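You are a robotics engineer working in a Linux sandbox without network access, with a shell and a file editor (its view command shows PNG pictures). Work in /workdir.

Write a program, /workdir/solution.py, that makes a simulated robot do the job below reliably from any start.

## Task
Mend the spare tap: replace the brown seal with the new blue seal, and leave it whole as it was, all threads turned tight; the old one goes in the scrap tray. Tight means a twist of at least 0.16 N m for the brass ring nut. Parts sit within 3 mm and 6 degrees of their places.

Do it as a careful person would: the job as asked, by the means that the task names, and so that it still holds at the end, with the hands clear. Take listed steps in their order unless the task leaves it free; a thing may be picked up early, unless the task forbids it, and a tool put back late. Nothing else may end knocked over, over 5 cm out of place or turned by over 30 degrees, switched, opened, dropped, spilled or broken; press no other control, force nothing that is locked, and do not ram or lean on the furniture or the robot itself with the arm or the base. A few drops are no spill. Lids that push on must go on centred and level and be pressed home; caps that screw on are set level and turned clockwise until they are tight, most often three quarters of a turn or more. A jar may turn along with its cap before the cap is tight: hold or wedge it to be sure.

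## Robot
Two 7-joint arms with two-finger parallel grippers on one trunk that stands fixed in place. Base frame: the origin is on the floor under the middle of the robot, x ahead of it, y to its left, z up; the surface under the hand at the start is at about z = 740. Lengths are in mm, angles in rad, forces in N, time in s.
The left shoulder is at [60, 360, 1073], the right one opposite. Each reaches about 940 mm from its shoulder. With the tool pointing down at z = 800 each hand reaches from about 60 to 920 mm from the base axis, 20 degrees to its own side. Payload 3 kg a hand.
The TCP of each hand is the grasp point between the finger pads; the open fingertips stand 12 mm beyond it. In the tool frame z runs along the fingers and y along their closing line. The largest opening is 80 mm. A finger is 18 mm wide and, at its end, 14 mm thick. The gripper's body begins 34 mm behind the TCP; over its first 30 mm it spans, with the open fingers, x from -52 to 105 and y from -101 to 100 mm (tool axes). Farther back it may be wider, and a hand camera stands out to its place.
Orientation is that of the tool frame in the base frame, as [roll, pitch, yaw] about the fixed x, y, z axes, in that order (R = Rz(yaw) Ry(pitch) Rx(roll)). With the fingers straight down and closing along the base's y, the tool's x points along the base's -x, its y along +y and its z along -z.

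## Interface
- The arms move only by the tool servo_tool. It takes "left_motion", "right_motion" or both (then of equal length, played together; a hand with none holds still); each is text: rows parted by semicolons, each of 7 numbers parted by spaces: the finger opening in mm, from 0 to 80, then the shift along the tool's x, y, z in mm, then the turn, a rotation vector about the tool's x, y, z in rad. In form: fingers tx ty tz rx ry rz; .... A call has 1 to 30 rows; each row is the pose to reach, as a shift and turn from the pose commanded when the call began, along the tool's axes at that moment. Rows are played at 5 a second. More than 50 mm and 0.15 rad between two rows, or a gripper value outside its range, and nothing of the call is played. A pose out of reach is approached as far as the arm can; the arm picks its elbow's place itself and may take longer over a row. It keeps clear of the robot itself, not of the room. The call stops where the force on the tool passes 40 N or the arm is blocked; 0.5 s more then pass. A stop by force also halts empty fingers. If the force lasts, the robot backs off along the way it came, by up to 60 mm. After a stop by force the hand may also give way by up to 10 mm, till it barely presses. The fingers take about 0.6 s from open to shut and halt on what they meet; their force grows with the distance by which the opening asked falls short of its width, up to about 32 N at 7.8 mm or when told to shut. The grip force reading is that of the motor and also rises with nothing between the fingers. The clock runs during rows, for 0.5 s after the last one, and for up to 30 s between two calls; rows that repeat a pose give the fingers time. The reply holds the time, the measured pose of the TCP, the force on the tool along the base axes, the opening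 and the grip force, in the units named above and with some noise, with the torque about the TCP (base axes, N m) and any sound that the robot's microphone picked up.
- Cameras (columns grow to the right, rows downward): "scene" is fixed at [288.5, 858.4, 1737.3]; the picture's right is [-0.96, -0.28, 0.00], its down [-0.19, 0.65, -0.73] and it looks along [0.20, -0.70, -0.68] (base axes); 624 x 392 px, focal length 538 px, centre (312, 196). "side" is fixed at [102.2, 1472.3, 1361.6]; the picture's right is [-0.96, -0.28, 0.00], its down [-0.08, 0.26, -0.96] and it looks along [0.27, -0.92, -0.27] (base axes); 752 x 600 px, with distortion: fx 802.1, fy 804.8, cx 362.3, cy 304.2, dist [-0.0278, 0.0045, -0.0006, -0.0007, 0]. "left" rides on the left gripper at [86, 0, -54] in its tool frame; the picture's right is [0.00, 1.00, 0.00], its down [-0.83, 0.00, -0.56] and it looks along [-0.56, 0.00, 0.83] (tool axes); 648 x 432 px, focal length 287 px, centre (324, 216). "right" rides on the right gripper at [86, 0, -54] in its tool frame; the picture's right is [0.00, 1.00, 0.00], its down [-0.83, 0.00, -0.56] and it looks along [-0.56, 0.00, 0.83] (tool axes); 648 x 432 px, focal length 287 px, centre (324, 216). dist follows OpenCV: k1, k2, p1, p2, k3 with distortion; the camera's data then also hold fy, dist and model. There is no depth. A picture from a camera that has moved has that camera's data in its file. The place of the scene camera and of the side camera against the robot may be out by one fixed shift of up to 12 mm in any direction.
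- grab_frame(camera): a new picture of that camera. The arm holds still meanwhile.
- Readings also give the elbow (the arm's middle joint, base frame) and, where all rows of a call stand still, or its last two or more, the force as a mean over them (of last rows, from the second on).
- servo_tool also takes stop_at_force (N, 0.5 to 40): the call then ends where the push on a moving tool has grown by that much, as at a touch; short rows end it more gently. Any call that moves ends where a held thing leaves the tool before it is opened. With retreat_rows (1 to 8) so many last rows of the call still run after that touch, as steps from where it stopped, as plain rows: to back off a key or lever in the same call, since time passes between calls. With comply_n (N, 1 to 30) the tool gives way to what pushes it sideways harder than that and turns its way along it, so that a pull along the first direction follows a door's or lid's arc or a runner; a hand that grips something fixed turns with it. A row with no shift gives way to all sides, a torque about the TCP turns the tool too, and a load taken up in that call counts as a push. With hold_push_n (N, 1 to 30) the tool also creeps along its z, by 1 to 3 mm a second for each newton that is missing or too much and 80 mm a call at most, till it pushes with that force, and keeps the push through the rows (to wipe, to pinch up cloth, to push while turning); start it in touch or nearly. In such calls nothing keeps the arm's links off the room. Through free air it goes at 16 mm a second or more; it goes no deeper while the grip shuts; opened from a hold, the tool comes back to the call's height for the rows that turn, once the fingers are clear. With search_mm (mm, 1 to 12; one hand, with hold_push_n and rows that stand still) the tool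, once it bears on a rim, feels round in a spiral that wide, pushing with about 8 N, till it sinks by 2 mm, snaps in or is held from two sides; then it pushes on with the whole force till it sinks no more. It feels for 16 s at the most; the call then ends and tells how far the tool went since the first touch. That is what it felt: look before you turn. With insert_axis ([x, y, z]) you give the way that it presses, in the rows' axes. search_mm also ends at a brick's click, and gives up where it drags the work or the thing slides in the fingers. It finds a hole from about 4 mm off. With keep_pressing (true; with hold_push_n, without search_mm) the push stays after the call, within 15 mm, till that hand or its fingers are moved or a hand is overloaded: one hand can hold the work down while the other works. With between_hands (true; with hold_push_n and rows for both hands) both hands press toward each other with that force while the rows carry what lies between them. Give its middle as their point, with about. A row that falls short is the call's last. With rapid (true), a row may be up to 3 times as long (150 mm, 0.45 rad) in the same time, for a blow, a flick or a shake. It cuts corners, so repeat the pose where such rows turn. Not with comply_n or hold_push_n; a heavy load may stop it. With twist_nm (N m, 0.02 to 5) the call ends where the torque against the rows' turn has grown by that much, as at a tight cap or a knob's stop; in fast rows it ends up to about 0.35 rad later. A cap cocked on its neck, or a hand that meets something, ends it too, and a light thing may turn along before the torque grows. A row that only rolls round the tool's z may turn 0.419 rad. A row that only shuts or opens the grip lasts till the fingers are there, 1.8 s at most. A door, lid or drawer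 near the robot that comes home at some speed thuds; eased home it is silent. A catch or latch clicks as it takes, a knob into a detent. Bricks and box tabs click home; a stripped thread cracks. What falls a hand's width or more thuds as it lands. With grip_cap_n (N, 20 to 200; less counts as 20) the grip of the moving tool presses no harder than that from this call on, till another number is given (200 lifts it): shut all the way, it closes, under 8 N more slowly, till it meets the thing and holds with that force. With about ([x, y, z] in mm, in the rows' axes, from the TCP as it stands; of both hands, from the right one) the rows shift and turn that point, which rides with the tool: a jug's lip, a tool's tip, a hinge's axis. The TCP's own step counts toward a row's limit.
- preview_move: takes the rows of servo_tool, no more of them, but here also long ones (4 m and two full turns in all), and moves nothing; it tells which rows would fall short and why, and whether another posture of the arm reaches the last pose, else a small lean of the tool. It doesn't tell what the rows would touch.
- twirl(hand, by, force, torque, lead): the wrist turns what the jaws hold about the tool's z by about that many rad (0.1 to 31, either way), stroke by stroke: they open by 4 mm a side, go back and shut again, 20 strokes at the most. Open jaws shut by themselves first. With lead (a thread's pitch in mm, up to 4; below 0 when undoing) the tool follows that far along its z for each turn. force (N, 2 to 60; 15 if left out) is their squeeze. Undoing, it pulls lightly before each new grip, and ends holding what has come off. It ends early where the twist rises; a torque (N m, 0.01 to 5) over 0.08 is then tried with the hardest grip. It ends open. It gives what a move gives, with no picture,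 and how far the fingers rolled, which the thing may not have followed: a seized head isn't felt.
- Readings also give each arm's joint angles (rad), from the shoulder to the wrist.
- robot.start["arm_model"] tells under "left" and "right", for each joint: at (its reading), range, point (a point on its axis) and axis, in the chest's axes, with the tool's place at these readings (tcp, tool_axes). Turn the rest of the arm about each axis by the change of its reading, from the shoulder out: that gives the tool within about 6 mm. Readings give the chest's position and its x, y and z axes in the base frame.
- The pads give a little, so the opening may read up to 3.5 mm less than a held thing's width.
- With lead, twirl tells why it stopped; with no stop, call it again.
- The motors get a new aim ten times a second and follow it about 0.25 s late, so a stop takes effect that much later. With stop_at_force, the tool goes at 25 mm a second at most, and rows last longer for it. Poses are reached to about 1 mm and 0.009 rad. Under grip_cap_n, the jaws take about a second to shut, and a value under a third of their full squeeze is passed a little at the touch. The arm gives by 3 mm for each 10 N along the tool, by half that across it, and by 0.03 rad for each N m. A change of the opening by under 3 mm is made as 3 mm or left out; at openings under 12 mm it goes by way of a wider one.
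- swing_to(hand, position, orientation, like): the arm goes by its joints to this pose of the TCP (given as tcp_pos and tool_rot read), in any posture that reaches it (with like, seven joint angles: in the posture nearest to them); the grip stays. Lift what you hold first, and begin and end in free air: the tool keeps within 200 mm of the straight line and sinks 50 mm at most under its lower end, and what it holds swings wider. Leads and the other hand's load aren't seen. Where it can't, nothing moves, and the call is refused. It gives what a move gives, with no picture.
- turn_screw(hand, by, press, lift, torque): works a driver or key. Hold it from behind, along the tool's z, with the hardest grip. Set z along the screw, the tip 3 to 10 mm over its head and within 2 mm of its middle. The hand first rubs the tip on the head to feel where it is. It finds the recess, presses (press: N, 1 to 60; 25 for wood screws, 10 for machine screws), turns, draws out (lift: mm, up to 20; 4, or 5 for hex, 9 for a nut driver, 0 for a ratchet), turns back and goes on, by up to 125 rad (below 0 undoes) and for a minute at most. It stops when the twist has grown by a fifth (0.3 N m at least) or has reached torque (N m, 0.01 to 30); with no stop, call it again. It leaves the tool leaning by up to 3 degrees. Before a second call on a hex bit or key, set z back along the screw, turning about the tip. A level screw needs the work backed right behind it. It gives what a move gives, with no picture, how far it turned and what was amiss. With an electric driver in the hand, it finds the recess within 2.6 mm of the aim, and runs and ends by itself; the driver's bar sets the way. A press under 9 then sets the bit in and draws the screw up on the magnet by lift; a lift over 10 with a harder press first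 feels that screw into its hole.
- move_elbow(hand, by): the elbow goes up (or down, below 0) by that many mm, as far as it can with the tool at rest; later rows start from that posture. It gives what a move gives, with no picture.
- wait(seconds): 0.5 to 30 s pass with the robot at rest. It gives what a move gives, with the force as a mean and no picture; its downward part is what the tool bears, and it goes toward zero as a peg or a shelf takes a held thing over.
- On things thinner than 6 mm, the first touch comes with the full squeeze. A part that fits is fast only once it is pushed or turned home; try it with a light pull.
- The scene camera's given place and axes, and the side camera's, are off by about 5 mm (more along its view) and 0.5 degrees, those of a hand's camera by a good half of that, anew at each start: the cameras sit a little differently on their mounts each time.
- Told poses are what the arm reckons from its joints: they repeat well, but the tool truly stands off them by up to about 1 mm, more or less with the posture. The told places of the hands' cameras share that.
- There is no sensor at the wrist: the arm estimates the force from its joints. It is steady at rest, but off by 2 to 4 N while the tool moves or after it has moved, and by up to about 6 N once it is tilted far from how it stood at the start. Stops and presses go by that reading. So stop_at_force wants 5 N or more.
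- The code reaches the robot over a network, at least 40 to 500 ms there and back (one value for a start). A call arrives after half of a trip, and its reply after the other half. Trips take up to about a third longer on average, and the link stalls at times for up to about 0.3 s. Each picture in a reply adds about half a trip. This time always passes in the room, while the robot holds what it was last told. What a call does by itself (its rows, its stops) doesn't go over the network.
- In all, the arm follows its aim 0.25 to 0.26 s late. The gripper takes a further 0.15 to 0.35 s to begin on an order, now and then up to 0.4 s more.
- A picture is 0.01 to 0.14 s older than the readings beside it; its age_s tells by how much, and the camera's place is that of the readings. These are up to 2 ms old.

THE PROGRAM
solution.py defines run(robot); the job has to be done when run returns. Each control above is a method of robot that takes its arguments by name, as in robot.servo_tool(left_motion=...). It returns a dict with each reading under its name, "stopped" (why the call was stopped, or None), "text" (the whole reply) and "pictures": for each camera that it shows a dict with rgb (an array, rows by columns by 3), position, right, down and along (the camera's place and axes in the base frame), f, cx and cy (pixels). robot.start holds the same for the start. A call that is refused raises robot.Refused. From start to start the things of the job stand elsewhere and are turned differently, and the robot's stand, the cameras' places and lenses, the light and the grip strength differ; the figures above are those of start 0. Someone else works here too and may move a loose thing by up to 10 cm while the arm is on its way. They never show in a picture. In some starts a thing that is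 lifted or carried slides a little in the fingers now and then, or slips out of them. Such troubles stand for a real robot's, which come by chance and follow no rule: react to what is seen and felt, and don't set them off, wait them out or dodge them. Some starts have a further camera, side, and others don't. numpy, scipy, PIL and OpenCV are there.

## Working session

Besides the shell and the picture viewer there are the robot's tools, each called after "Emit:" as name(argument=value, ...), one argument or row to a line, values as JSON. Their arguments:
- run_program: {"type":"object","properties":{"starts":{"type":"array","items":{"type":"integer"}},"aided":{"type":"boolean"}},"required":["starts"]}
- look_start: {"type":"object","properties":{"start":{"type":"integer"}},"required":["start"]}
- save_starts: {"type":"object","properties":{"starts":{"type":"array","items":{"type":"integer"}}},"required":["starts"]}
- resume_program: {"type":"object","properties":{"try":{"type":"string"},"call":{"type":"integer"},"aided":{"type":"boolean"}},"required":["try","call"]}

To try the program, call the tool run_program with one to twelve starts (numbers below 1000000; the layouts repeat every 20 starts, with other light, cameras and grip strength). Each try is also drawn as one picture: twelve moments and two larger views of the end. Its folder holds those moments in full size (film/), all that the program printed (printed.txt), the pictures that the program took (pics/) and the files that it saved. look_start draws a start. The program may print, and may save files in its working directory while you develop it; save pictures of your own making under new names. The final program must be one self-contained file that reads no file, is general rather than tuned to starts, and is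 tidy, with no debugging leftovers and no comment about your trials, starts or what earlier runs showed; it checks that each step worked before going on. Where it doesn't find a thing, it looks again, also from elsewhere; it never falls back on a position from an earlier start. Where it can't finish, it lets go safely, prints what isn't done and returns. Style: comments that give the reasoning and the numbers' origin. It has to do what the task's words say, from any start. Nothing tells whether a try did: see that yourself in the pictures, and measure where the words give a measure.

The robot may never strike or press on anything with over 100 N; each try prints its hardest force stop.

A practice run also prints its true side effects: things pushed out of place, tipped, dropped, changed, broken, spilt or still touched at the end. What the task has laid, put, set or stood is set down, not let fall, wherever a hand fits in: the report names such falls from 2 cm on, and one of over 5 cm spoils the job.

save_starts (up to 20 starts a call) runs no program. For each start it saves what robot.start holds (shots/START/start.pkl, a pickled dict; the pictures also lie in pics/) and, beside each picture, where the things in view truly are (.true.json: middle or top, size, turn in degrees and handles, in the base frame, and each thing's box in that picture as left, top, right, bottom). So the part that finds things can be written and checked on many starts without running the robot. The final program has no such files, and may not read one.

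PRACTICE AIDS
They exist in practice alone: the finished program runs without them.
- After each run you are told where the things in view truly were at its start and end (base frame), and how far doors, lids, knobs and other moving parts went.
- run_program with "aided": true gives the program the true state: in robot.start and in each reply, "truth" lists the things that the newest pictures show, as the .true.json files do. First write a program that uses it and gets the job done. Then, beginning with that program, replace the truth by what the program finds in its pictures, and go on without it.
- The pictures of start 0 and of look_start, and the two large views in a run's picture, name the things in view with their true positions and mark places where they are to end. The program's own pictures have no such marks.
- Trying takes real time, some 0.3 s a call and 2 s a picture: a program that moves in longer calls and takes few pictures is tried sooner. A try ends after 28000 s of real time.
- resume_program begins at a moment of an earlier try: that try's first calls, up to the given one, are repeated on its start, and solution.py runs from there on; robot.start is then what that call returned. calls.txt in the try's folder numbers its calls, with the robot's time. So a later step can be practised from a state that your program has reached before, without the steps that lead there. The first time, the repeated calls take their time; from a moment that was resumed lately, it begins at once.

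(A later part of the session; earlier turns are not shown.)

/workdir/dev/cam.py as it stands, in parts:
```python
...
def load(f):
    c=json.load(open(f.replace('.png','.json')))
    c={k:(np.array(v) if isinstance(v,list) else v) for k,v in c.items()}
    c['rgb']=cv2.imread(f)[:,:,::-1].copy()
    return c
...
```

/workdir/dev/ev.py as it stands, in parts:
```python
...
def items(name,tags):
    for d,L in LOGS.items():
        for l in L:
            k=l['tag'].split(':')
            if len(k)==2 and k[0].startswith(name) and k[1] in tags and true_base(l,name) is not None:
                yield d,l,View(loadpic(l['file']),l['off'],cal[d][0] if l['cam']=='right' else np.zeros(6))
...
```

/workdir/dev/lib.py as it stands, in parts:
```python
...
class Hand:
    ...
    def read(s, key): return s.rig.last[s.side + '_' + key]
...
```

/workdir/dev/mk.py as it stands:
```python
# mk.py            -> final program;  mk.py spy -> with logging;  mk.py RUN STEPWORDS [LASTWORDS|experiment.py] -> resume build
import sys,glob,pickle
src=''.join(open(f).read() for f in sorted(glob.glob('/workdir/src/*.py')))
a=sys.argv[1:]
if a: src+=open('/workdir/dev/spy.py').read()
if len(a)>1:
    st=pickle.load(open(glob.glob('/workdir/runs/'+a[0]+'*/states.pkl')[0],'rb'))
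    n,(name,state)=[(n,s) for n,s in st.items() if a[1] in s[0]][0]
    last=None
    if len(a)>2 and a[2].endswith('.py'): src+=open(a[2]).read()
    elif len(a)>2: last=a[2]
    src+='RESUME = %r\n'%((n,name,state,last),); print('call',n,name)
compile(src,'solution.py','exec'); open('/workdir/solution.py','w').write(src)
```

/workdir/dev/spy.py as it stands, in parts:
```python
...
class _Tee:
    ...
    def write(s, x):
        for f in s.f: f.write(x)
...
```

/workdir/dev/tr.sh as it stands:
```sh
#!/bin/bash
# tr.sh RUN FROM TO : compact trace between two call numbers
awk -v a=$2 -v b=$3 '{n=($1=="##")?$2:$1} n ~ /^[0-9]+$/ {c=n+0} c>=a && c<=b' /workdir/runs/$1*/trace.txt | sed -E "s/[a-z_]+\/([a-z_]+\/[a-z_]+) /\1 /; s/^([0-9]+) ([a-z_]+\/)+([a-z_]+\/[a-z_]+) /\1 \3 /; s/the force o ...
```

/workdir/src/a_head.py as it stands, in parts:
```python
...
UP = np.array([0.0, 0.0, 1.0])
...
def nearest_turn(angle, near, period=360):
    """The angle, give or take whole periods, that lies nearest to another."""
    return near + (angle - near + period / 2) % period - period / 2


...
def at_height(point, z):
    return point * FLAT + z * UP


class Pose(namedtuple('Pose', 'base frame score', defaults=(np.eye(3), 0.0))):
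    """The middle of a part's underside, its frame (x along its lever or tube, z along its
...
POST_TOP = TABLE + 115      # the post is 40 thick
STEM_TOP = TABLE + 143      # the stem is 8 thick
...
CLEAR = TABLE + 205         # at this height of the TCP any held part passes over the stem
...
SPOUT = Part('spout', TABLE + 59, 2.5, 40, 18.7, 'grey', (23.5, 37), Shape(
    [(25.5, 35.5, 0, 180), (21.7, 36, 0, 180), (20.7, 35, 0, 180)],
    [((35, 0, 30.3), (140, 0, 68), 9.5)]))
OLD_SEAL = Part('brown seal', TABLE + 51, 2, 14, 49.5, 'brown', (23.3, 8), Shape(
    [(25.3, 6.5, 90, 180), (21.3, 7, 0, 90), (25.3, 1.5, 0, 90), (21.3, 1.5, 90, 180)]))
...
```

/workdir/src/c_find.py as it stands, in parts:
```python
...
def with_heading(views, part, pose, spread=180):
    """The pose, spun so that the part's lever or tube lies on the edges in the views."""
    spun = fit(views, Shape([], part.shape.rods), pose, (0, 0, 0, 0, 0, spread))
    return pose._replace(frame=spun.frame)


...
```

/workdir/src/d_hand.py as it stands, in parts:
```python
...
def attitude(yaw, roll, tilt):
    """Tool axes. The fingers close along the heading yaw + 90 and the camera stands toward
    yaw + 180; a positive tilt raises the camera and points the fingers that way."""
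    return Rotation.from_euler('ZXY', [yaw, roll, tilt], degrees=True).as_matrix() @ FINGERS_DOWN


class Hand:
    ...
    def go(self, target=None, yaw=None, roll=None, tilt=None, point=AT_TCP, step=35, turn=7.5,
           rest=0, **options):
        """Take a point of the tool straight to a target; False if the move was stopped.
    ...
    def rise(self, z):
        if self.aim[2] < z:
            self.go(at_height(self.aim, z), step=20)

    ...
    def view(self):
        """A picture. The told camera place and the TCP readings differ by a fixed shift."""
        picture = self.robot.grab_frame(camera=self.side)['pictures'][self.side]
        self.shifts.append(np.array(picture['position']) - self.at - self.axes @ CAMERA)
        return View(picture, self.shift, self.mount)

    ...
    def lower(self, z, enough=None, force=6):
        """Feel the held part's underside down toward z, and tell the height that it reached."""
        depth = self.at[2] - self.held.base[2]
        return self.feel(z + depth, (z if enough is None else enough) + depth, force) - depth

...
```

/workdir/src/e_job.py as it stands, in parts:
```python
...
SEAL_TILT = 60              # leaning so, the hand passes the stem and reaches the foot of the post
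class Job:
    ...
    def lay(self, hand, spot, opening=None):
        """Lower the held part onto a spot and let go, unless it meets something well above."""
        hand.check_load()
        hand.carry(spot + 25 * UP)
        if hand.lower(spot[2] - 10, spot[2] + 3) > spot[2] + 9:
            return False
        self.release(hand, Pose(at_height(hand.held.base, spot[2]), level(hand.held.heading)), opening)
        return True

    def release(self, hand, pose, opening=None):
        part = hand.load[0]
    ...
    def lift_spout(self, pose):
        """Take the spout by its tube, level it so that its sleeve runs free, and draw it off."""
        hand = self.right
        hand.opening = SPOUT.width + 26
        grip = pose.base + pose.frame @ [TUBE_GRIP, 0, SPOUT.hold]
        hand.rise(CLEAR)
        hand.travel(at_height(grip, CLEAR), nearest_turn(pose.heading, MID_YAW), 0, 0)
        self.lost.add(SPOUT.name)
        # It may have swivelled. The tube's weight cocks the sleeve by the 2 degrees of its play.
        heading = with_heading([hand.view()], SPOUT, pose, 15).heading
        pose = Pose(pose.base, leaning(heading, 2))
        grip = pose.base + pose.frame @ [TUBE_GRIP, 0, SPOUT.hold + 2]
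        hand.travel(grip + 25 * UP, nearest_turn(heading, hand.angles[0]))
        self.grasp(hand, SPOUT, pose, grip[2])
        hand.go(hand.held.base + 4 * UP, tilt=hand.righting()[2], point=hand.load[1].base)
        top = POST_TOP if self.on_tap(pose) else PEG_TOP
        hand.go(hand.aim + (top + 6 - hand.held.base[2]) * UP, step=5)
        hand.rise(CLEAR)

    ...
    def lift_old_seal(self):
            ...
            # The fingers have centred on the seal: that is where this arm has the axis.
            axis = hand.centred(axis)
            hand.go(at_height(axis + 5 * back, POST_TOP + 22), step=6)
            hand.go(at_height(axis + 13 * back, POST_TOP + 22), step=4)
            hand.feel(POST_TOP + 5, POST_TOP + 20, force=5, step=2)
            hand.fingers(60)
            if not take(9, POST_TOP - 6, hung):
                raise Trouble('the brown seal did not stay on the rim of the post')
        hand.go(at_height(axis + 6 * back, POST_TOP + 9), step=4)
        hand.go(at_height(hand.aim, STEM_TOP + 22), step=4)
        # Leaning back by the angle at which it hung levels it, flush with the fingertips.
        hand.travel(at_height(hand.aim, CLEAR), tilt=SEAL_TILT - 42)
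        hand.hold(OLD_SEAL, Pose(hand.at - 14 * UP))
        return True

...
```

```bash
cd /workdir && dev/tr.sh 045_start11 128 172; dev/tr.sh 045_start4 160 263
```

```text
128 release/rise r t261 [20.6 -201.1 945. ] [-160.1 -0.2 -2.7] F [0.2 0.3 -0.9] gap 44.6 
## 128 put the brown seal in the scrap tray
129 clear_away/travel r t266 [-123.4 -276.5 978.9] [37.2 0. -0.1] F [0.1 -0.9 -1. ] gap 44.6 
130 clear_away/travel r t267 [-129.8 -280.4 979.8] [29.7 -0. -0.1] F [0.9 -1.6 0.4] gap 44.6 
131 lift_old_seal/travel l t270 [-31.7 115.8 1000.7] [105.1 0.4 45.2] F [-0.2 -3. -1.8] gap 76.0 
132 lift_old_seal/travel l t272 [-1.9 3.7 931.3] [104.8 -0.1 59.9] F [0.4 -3. -1.3] gap 76.0 
133 take/travel l t274 [-0.7 3.7 822.9] [104.8 -0.3 60. ] F [-0.4 -1.3 -2. ] gap 76.0 
134 grasp/feel l t276 [-1.1 4.2 806. ] [104.9 -0.2 59.9] F [2.5 -1.4 -2.1] gap 76.0 {f8} 
135 grasp/fingers l t277 [-1. 4.4 805.9] [104.9 -0.2 60. ] F [2.1 -1.6 -2.3] gap 49.3 
136 scrap_old_seal/lift_old_seal l t280 [-1.1 4.9 876.4] [104.9 -0.2 59.9] F [0.3 -3.4 -5.2] gap 49.3 
137 scrap_old_seal/lift_old_seal l t282 [-3. 13.2 876.5] [104.9 -0.2 59.9] F [-0.2 -4.5 -3.2] gap 49.3 
138 lift_old_seal/feel l t284 [-2.4 13.1 870.3] [104.9 -0.2 60. ] F [0. -1.1 -3. ] gap 49.3 {f5} r6 TOUCH 
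139 lift_old_seal/fingers l t285 [-2.4 13.1 870.2] [104.9 -0.2 60. ] F [-0.3 -1.7 -3.9] gap 60.5 
140 take/travel l t286 [-1.9 8.7 863.8] [104.9 -0.2 60. ] F [1.7 -0.6 -2.1] gap 60.5 
141 grasp/feel l t287 [-1.9 8.9 848.7] [104.9 -0.2 60. ] F [0.1 -0.3 -3.3] gap 60.5 {f8} 
142 grasp/fingers l t289 [-1.8 9.1 848.7] [104.9 -0.2 60. ] F [0.2 -0.8 -3.4] gap 49.5 
143 scrap_old_seal/lift_old_seal l t290 [-1.2 7.9 861.6] [105. -0.1 59.8] F [-1.8 3.5 -7.7] gap 49.5 
144 scrap_old_seal/lift_old_seal l t293 [-1.8 6.5 904.4] [105. -0.2 60.1] F [-0.7 -1.6 -4.4] gap 22.7 
145 lift_old_seal/travel l t295 [-1.9 5.6 932.9] [104.9 -0. 30.8] F [1.3 -1.4 -1.8] gap 22.7 
Trying to put the brown seal in the scrap tray: the left hand cannot reach its goal.
146 look_down/rise l t296 [-1. 6.2 945.1] [105. -0.1 30.7] F [0.3 -1.8 -3.8] gap 22.7 
147 look_down/travel l t300 [-249.1 95.5 990.2] [-0.2 -0.1 21.9] F [-0.8 -0.1 -1.3] gap 22.7 
148 look_down/view PIC left
149 set_down/travel l t303 [-249.2 -9.1 944.6] [90.1 -0.1 21.9] F [-0.8 0. -1. ] gap 22.7 
 load brown seal moved [0. 0. 0.] axis [3.9 0. ] head 90.4 score 0.00 base z 939.9 
150 carry/travel l t305 [-249.2 -13.6 770. ] [89.8 -0. 18.1] F [-1.1 -1.9 -0.5] gap 22.7 
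151 lower/feel l t307 [-249.7 -13.4 754.7] [89.9 0. 18.1] F [0. -2.4 -1.5] gap 22.7 {f6} r8 TOUCH 
152 lower/feel l t308 [-249.9 -13.3 754.7] [89.9 -0. 18. ] F [-0.5 -3. -1.2] gap 22.7 {f6} r2 TOUCH 
153 set_down/rise l t310 [-250.1 -13.4 944.7] [89.9 -0. 18. ] F [1.7 -0.7 -3.8] gap 22.7 
154 set_down/travel l t312 [-251.3 200. 944.8] [89.9 -0. 18.1] F [1.1 -0.7 -2.2] gap 22.7 
 load brown seal moved [0. 0. 0.] axis [0.1 -0. ] head 90.1 score 0.00 base z 940.4 
155 carry/travel l t314 [-249.4 196.8 769.1] [89.9 -0. 18.1] F [0.5 -2.7 -0.8] gap 22.7 
156 lower/feel l t316 [-249.1 196.1 754.6] [89.9 0. 18. ] F [-1.1 -1.2 -0.3] gap 22.7 {f6} r7 TOUCH 
157 lower/feel l t317 [-249.3 196.1 754.6] [89.9 -0. 18.1] F [-0.3 0. -0.3] gap 22.7 {f6} r3 TOUCH 
158 set_down/rise l t320 [-249.6 196.9 944.5] [89.9 -0. 18. ] F [0.7 -1.6 0. ] gap 22.7 
159 set_down/travel l t321 [-250. 59.9 945.1] [89.9 -0. 18. ] F [-1.6 -1.3 -1.7] gap 22.7 
 load brown seal moved [0. 0. 0.] axis [0. -0.] head 90.1 score 0.00 base z 940.7 
160 carry/travel l t323 [-249.4 56.1 768.5] [89.9 -0. 18.1] F [-0.1 0.3 -1. ] gap 22.7 
161 lower/feel l t325 [-249.2 55.7 754.3] [89.9 -0. 18.1] F [-0.7 -1.9 -0.5] gap 22.7 {f6} r7 the force on the tool passed its limit at 40 N (the readings are fr 
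162 lower/feel l t326 [-249.1 56. 754.3] [89.9 0. 18. ] F [0.3 -0.2 -0.6] gap 22.7 {f6} r2 TOUCH 
163 set_down/rise l t329 [-249.7 56.3 945.4] [89.9 0. 18. ] F [-1.2 -0.9 -1.8] gap 22.7 
164 set_down/travel l t330 [-249.7 129.9 944.9] [89.8 -0. 18.1] F [-0.3 -1.8 -1.2] gap 22.7 
 load brown seal moved [0. 0. 0.] axis [0.1 -0. ] head 90.0 score 0.00 base z 940.5 
165 carry/travel l t332 [-249.2 126.3 769.5] [89.9 -0. 18.1] F [-0.3 -0.8 -2.1] gap 22.7 
166 lower/feel l t334 [-249.3 125.7 754.4] [89.9 -0. 18.1] F [-1.9 -1.2 0.5] gap 22.7 {f6} r7 TOUCH 
167 lower/feel l t335 [-249.3 125.7 754.4] [89.9 -0. 18.1] F [-2. -0.5 0.1] gap 22.7 {f6} r2 TOUCH 
Trying to put the brown seal in the scrap tray: there is no free place for the brown seal.
168 look_down/rise l t338 [-249.2 126.1 945. ] [89.8 0.1 18. ] F [-1.1 -1.2 -3.6] gap 22.7 
169 look_down/travel l t341 [-249.2 95.7 989.8] [0.1 -0.1 22. ] F [-2.2 -0.9 -0.4] gap 22.7 
170 look_down/view PIC left
171 set_down/travel l t344 [-249.9 -11. 945. ] [89.6 0.2 22. ] F [-1.5 0.7 -2.4] gap 22.7 
 load brown seal moved [0. 0. 0.] axis [4. -0.3] head 89.9 score 0.00 base z 940.3 
172 carry/travel l t346 [-250. -14. 769.6] [89.9 -0. 18.3] F [-0.5 -1.4 -1.7] gap 22.7 
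160 pick_up/travel r t324 [-98.2 125. 817.1] [90.3 -0.1 -0.2] F [-0.5 0.8 1. ] gap 69.8 
161 pick_up/view PIC right
162 pick_up/travel r t326 [-98.3 124.4 791.3] [90.3 -0.1 -0.2] F [0. -1.7 -0.2] gap 69.8 
163 grasp/feel r t328 [-98. 124.7 765.7] [90.3 -0.1 -0.2] F [1.1 -1.7 2.8] gap 69.8 {f8} 
164 grasp/fingers r t330 [-97.9 124.5 765.7] [90.3 -0.1 -0.2] F [0.5 -1.3 2.9] gap 22.7 
165 pick_up/rise r t332 [-98.5 123. 945.5] [90.2 -0.1 -0.2] F [2.3 0.2 -2.7] gap 22.7 
166 put_on_new_seal/travel r t337 [-12.6 14.3 944.7] [-68.2 0.3 0.2] F [2. 0.6 0.4] gap 22.7 
167 put_on_new_seal/travel r t338 [-0.3 -0.5 944.6] [-90. 0.1 0.3] F [-0.1 -0.4 -1.1] gap 22.7 
168 carry/travel r t340 [-0.2 -0.5 900.8] [-89.8 0.2 0.3] F [0.6 0.6 1.1] gap 22.7 
169 lower/feel r t342 [-0. -1.6 880.1] [-89.9 0.1 0.3] F [0.5 1.1 2.1] gap 48.2 {f6} 
170 put_on_new_seal r t343 [-0. -1.4 880.3] [-89.9 0.1 0.2] F [0.6 1.3 2.2] gap 49.0 
171 check_load/view PIC right
 load blue seal moved [-4.3 -0. -1.4] axis [0.3 0.1] head 179.9 score 0.50 base z 865.2 ERR [-1.2 -0.1 -0.8] true tilt 0 yaw 101.0
172 carry/travel r t344 [-0.7 -5.6 879.9] [-89.8 0.1 0.3] F [-0.2 -1.3 1.8] gap 49.0 
173 carry/travel r t345 [0.6 -4.9 880.3] [-90.4 0.4 -0.4] F [-2.1 2.1 -0.4] gap 49.0 
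174 lower/feel r t347 [0.2 -4.2 861.9] [-90.3 0.4 -0.4] F [0.2 -0.8 -1.3] gap 49.0 {f6} r8 TOUCH 
175 lower/feel r t348 [0.3 -4.5 856. ] [-90.3 0.4 -0.4] F [0.9 0.4 1.5] gap 49.0 {f6} 
176 put_on_new_seal r t353 [0.4 -13.1 848.3] [-90.1 0.3 64.7] F [-4.6 -1.3 8.4] gap 49.0 
177 put_on_new_seal r t354 [0.4 -13.4 847.7] [-90. 0.5 67.9] F [-4.2 -2.1 10.5] gap 49.0 
178 put_on_new_seal r t356 [0.6 -12.3 846.6] [-90.1 0.3 59.8] F [-3.2 -2.7 0.4] gap 49.0 
179 put_on_new_seal/feel r t360 [0.5 -12.6 805. ] [-90.2 0.4 59.8] F [-1. -0.7 1.1] gap 49.0 {f6} r17 TOUCH 
180 release/fingers r t361 [0.5 -12.6 805. ] [-90.1 0.3 59.8] F [-0.2 -0.5 0.6] gap 60.1 
181 release/rise r t363 [-0. -11.7 944.2] [-90.1 0.2 59.7] F [-1.6 0. -1.5] gap 60.1 
182 put_on_new_seal/travel r t366 [-0. 0.1 944.5] [-90.1 0.3 0. ] F [0.2 -1.4 -2.2] gap 60.1 
183 inspect/view PIC right
 blue seal: [0. 0. 0.] 0.0 0.42
## 183 put on the spout
184 lift_spout/travel r t371 [12.7 -113.4 944.8] [73.9 -0.2 -0. ] F [1.5 0.9 -0.2] gap 45.0 
185 lift_spout/travel r t375 [21.8 -200.8 945.5] [-159.8 0.1 -0. ] F [1.2 0.3 -1.3] gap 45.0 
186 lift_spout/view PIC right
187 lift_spout/travel r t377 [22.4 -203.7 817.9] [-157.2 0.3 0. ] F [-0.4 0.4 -1.2] gap 45.0 
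188 grasp/feel r t379 [22.9 -204.1 792.5] [-157.3 0.3 -0. ] F [0.4 -0.8 0.3] gap 45.0 {f8} 
189 grasp/fingers r t381 [22.7 -203.8 792.7] [-157.2 0.3 0.2] F [3.2 2. 1.2] gap 18.7 
190 fetch/lift_spout r t382 [24. -203.9 798. ] [-157.1 0.3 -1.3] F [-0.7 -1.5 -0.9] gap 18.7 
191 fetch/lift_spout r t384 [24.1 -203.4 834.6] [-157.2 0.3 -1.6] F [0.2 -0.3 -4.8] gap 18.7 
192 lift_spout/rise r t386 [23.6 -204.1 944.9] [-157.2 0.3 -1.6] F [0.2 0.4 -1.5] gap 18.7 
193 carry/travel r t388 [-49.9 34.7 946.2] [145.4 0.4 -1.5] F [1.3 0.5 -2.5] gap 18.7 
194 check_load/view PIC right
 load spout moved [-0.1 -0.9 1.7] axis [0.8 0.8] head 145.3 score 0.67 base z 905.8 ERR [0.4 -1.3 -0. ] true tilt 1 yaw 145.0
195 carry/travel r t391 [-49.7 34.2 901.3] [144.9 1.3 -1.7] F [0.6 1.7 -1.4] gap 18.7 
196 hang_spout/view PIC right
197 carry/travel r t392 [-49.6 35.5 901.3] [144.9 1.4 -2.2] F [-0.4 1.5 -4.4] gap 18.7 
198 lower/feel r t393 [-49.9 35.2 887.6] [144.9 1.4 -2.2] F [0.5 1.9 -2.1] gap 18.7 {f6} 
199 hang_spout/view PIC right
200 lower/feel r t399 [-49.8 36. 840.5] [144.9 1.4 -2.2] F [0.6 -1.3 -2.3] gap 18.7 {f6} r18 TOUCH 
201 release/fingers r t401 [-49.3 35.2 840.7] [144.9 1.4 -2.2] F [0.3 0.6 -0.9] gap 44.6 
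202 release/rise r t403 [-49. 35.4 945.4] [144.9 1.4 -2.2] F [1.1 -0.7 -1.7] gap 44.6 
203 inspect/view PIC right
 spout: [0. 0. 0.] 0.0 0.62
## 203 put on the slip ring
204 pick_up/travel r t405 [-148.5 -94. 945.1] [89.6 -0.1 0. ] F [1.4 1.3 0.4] gap 69.8 
205 pick_up/travel r t407 [-148.9 -93.8 804.3] [89.8 0. 0.1] F [0.9 -0.1 -0.7] gap 69.8 
206 pick_up/view PIC right
207 pick_up/travel r t408 [-148.5 -93.6 778.7] [89.9 0. 0.1] F [1.2 -1.1 -0.5] gap 69.8 
208 grasp/feel r t410 [-148.7 -93.8 754.5] [89.8 0. 0.1] F [1. -2.3 -0.9] gap 69.8 {f8} 
209 grasp/fingers r t412 [-148.9 -93.9 754.2] [89.8 0. 0.1] F [-0.3 -3.2 0.2] gap 49.7 
210 pick_up/rise r t415 [-149.2 -94.2 944.8] [89.8 0.1 0.1] F [-1. 0.1 -1.6] gap 49.7 
211 put_on/travel r t417 [-0.5 0.6 944.7] [145.1 -0.2 0. ] F [0.1 -1.1 -0.1] gap 49.7 
212 check_load/view PIC right
 load slip ring moved [0. -0. 0.] axis [-0.1 0.2] head 0.4 score 0.52 base z 930.5 ERR [0.2 0. -0.5] true tilt 0 yaw -79.0
213 carry/travel r t419 [-0.7 0.4 903.1] [145.1 -0.2 0.1] F [-0.1 1.4 -0.8] gap 49.7 
214 lower/feel r t424 [-0. 0.7 850.5] [145. -0.3 0.1] F [0.9 -1. 1.3] gap 49.7 {f6} r20 TOUCH 
215 put_on/fingers r t425 [-0.2 0.4 850.1] [145. -0.3 0.1] F [0.4 -0.4 -0.3] gap 69.8 
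216 put_on/rise r t427 [-0.4 0.1 944.2] [145. -0.3 0.1] F [0.2 -0.6 -0.4] gap 69.8 
217 inspect/view PIC right
 slip ring: [0. 0. 0.] 0.0 0.44
## 217 put on the ring nut
218 pick_up/travel r t429 [-149.6 -170.6 944.4] [90.1 -0.2 0.2] F [1.2 0.2 0.5] gap 69.8 
219 pick_up/travel r t431 [-150.2 -169.9 805.4] [90.2 -0.1 -0.1] F [0.6 1.5 -0.4] gap 69.8 
220 pick_up/view PIC right
221 pick_up/travel r t432 [-149.3 -170.1 779.5] [90.1 -0.1 -0.1] F [0.3 -1.3 2.2] gap 69.8 
222 grasp/feel r t434 [-149.1 -170.3 755.8] [90.1 -0.2 -0.1] F [0. -0.8 1.3] gap 69.8 {f8} 
223 grasp/fingers r t436 [-149.1 -170.3 755.5] [90.1 -0.1 -0.1] F [0.2 -0.7 1.2] gap 49.0 
224 pick_up/rise r t438 [-149.5 -170.6 944.3] [90.1 -0.1 -0.1] F [1.5 -1.8 -2. ] gap 49.0 
225 put_on/travel r t441 [-0.1 -0.1 944.1] [145.1 -0.2 0.1] F [-1.2 -1.3 0.5] gap 49.0 
226 check_load/view PIC right
 load ring nut moved [1. 0. 1.2] axis [0.2 0.1] head -155.2 score 0.64 base z 929.8 ERR [-0.4 0.6 0.3] true tilt 0 yaw -49.0
227 carry/travel r t442 [0.9 0. 903.1] [145. -0.2 0. ] F [-0.3 1. 0.6] gap 49.0 
228 carry/travel r t443 [0.5 -1.2 903.1] [145. -0.1 0. ] F [1.2 1.7 1. ] gap 49.0 
229 lower/feel r t446 [0.7 -0.7 863.8] [145. -0.1 0. ] F [1.8 -0.1 1.9] gap 49.0 {f6} r15 TOUCH 
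230 put_on/tighten r t524 [-0.1 -0.3 860.2] [18.9 0.3 0.2] F [1.2 -2. -0.6] gap 73.4 {'by': 25, 'force': 20, 'torque': 0.3, 'lead': 1.5} the twist at the wrist rose to th
231 put_on/fingers r t525 [-0.1 -0.3 860.2] [18.9 0.3 0.2] F [1.3 -2. -0.6] gap 68.8 
232 put_on/rise r t527 [-0.5 -0.6 945.3] [18.8 0.3 0.2] F [0.5 0.5 -0.8] gap 68.8 
233 inspect/view PIC right
 ring nut: [0. 0. 0.] 0.0 0.70
## 233 put on the dome
234 pick_up/travel r t530 [-148.9 -243.8 944.4] [90.4 -0.3 -0.2] F [2. 2.4 -1.3] gap 76.7 
235 pick_up/travel r t531 [-148.8 -243.5 805.6] [90.1 0.1 -0.1] F [-0.3 -0.9 1.9] gap 76.7 
236 pick_up/view PIC right
237 pick_up/travel r t532 [-148.9 -243.2 780. ] [90.1 0.1 -0.1] F [0.4 -0.6 -1.5] gap 76.7 
238 grasp/feel r t535 [-149.1 -243.7 756.2] [90.1 -0. -0.1] F [-0.8 0.4 2.6] gap 76.7 {f8} 
239 grasp/fingers r t536 [-149.1 -243.8 755.8] [90.1 0.1 -0.1] F [-0.9 0.3 2.6] gap 55.4 
240 pick_up/rise r t539 [-149.3 -244.3 944.9] [90.1 0.1 -0.2] F [1.6 0.6 -1.4] gap 55.4 
241 put_on/travel r t542 [0.9 0.4 945.6] [144.8 -0. 0. ] F [0.8 0.6 -0.7] gap 55.4 
242 check_load/view PIC right
 load dome moved [-0. 0. 0.] axis [0.1 0.1] head -0.3 score 0.82 base z 929.8 ERR [0.2 0. 0.8] true tilt 0 yaw -91.0
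243 carry/travel r t543 [0.3 -0.3 905.2] [144.7 -0.1 -0.2] F [-0.6 1.1 -0.9] gap 55.4 
244 lower/feel r t547 [0.3 -0.3 860.4] [144.7 -0. -0.2] F [-1. 0. 1.4] gap 55.4 {f6} r18 TOUCH 
245 put_on/press_home r t550 [-0. -0.2 859.2] [144.8 -0.1 -0.1] F [-0.6 0.1 1.8] gap 55.4 {f26} r11 TOUCH 
246 put_on/fingers r t552 [-0. -0.2 859.1] [144.8 -0.1 -0.1] F [1.4 0.3 2.6] gap 76.3 
247 put_on/rise r t553 [0.7 -0.6 945.7] [144.8 -0.1 0. ] F [0.8 0.1 -1.1] gap 76.3 
248 inspect/view PIC right
 dome: [0. 0. 0.] 0.0 0.69
## 248 put on the handle
249 pick_up/travel r t556 [-148.8 -320.6 945. ] [90.2 -0.2 -0.2] F [1.6 0.4 -0.1] gap 57.6 
250 pick_up/travel r t558 [-149.3 -319.5 809. ] [90.3 -0.1 -0.1] F [2.1 0.4 -0.4] gap 57.6 
251 pick_up/view PIC right
252 pick_up/travel r t559 [-149.1 -320. 783.3] [90.3 -0.1 -0.1] F [0.7 -0.3 1.3] gap 57.6 
253 grasp/feel r t561 [-148.3 -320.5 759.3] [90.3 -0.1 -0.1] F [0.2 2. 3.3] gap 57.6 {f8} 
254 grasp/fingers r t563 [-148.6 -320.5 759. ] [90.4 -0.1 -0.1] F [0.8 0.9 3.5] gap 37.4 
255 pick_up/rise r t566 [-148.9 -320.6 945.5] [90.3 -0.1 -0.1] F [1.7 0. -2. ] gap 37.4 
256 put_on/travel r t568 [0.4 -1.1 945. ] [90.3 -0.1 0. ] F [0.2 -3.2 -0.2] gap 37.4 
257 check_load/view PIC right
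 load handle moved [0. 0. 0.] axis [0.1 0. ] head -89.2 score 0.64 base z 926.0 ERR [-0.6 -0.3 0.3] true tilt 0 yaw -90.0
258 carry/travel r t571 [-0.2 0.1 908.4] [89.9 -0.1 -0.1] F [-1.2 0.2 -1.1] gap 37.4 
259 lower/feel r t573 [-0. 0.3 888.9] [89.8 -0.1 -0.1] F [-0.2 0.7 1.7] gap 37.4 {f6} r9 TOUCH 
260 put_on/press_home r t576 [0.6 0.2 887.9] [89.8 -0.1 -0.1] F [1.2 0.7 2. ] gap 37.4 {f26} r13 TOUCH 
261 put_on/fingers r t578 [-0.4 0.7 887. ] [89.8 -0.1 -0.1] F [1.7 1.1 -0.8] gap 57.6 
262 put_on/rise r t579 [-0.1 0.2 944.3] [89.8 -0.1 -0.1] F [-1. -0.1 -2.1] gap 57.6 
263 inspect/view PIC right
 handle: [0. 0. 0.] 0.0 0.75
## 263 let go
The tap is mended.
t=579 calls=263
```

```bash
cd /workdir && python - <<'E'
def between(s,a,b,new):
    i=s.index(a); j=s.index(b,i); return s[:i]+new+s[j:]
p='src/e_job.py'; s=open(p).read()
s=between(s,"        hand.go(at_height(axis + 6 * back, POST_TOP + 9), step=4)","        return True\n\n    def scrap",'''        # Leaning back by the angle at which it hangs will level it, just below the fingertips.
        to_tool = attitude(0, 0, SEAL_TILT - 42).T
        hand.load = OLD_SEAL, Pose(to_tool @ (-18 * UP), to_tool)
        hand.go(at_height(axis + 6 * back, POST_TOP + 9), step=4)
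        hand.go(at_height(hand.aim, STEM_TOP + 22), step=4)
        hand.rise(CLEAR)
''')
s=s.replace("if hand.lower(spot[2] - 10, spot[2] + 3) > spot[2] + 9:","if hand.lower(spot[2] - 3, spot[2] + 3) > spot[2] + 9:")
s=s.replace('''        heading = with_heading([hand.view()], SPOUT, pose, 15).heading
''','''        heading = with_heading([hand.view()], SPOUT, pose, 15).heading
        if abs(nearest_turn(heading - pose.heading, 0)) < 5:
            heading = pose.heading
''')
open(p,'w').write(s)
E
python dev/mk.py spy; cat > dev/hist.py <<'E'
# hist.py RUNPREFIX... : truth of the spout/handle heading through a run, home estimates
import sys,glob,pickle,numpy as np
np.set_printoptions(precision=1,suppress=True)
for d in sorted(sum((glob.glob('/workdir/runs/'+a+'*') for a in sys.argv[1:]),[])):
    try: L=pickle.load(open(d+'/log.pkl','rb')); S=pickle.load(open(d+'/states.pkl','rb'))
    except Exception: continue
    if len(S)<2: continue
    st=list(S.values())[1][1]; hd=lambda F:np.degrees(np.arctan2(F[1][0],F[0][0]))
    tap=[np.array(v['centre'],float) for l in L for k,v in l['truth'].items() if 'dome' in k][0]*[1,1,0]
    seq=[(l['truth'].get('swivel spout') or {}).get('yaw') for l in L if 'inspect' in l['tag']]
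    print(d[14:],'tap err',np.array(st['tap'])[:2]-tap[:2],'peg err',(np.array(st['peg'][0])-tap-[80,-180,0])[:2],'spout %.1f lever %.1f'%(hd(st['home']['spout'][1]),hd(st['home']['handle'][1])),seq[2:])
E
python dev/hist.py 04[245]
```

```text
042_start11 tap err [ 0.4 -0.2] peg err [1.5 0.1] spout 145.6 lever -89.9 []
042_start4 tap err [0.1 0.9] peg err [2.2 1.2] spout 145.0 lever -89.8 []
044_start11 tap err [0.2 0. ] peg err [0.6 0.4] spout 145.4 lever -89.9 []
044_start4 tap err [0.  0.8] peg err [0.1 1.1] spout 145.0 lever -89.9 []
045_start11 tap err [ 0.2 -0.1] peg err [0.8 0.4] spout 145.7 lever -89.9 []
045_start4 tap err [0.1 0.9] peg err [0.2 1.4] spout 145.0 lever -89.9 [144.0, 144.0, 143.0, 143.0, 143.0]
```

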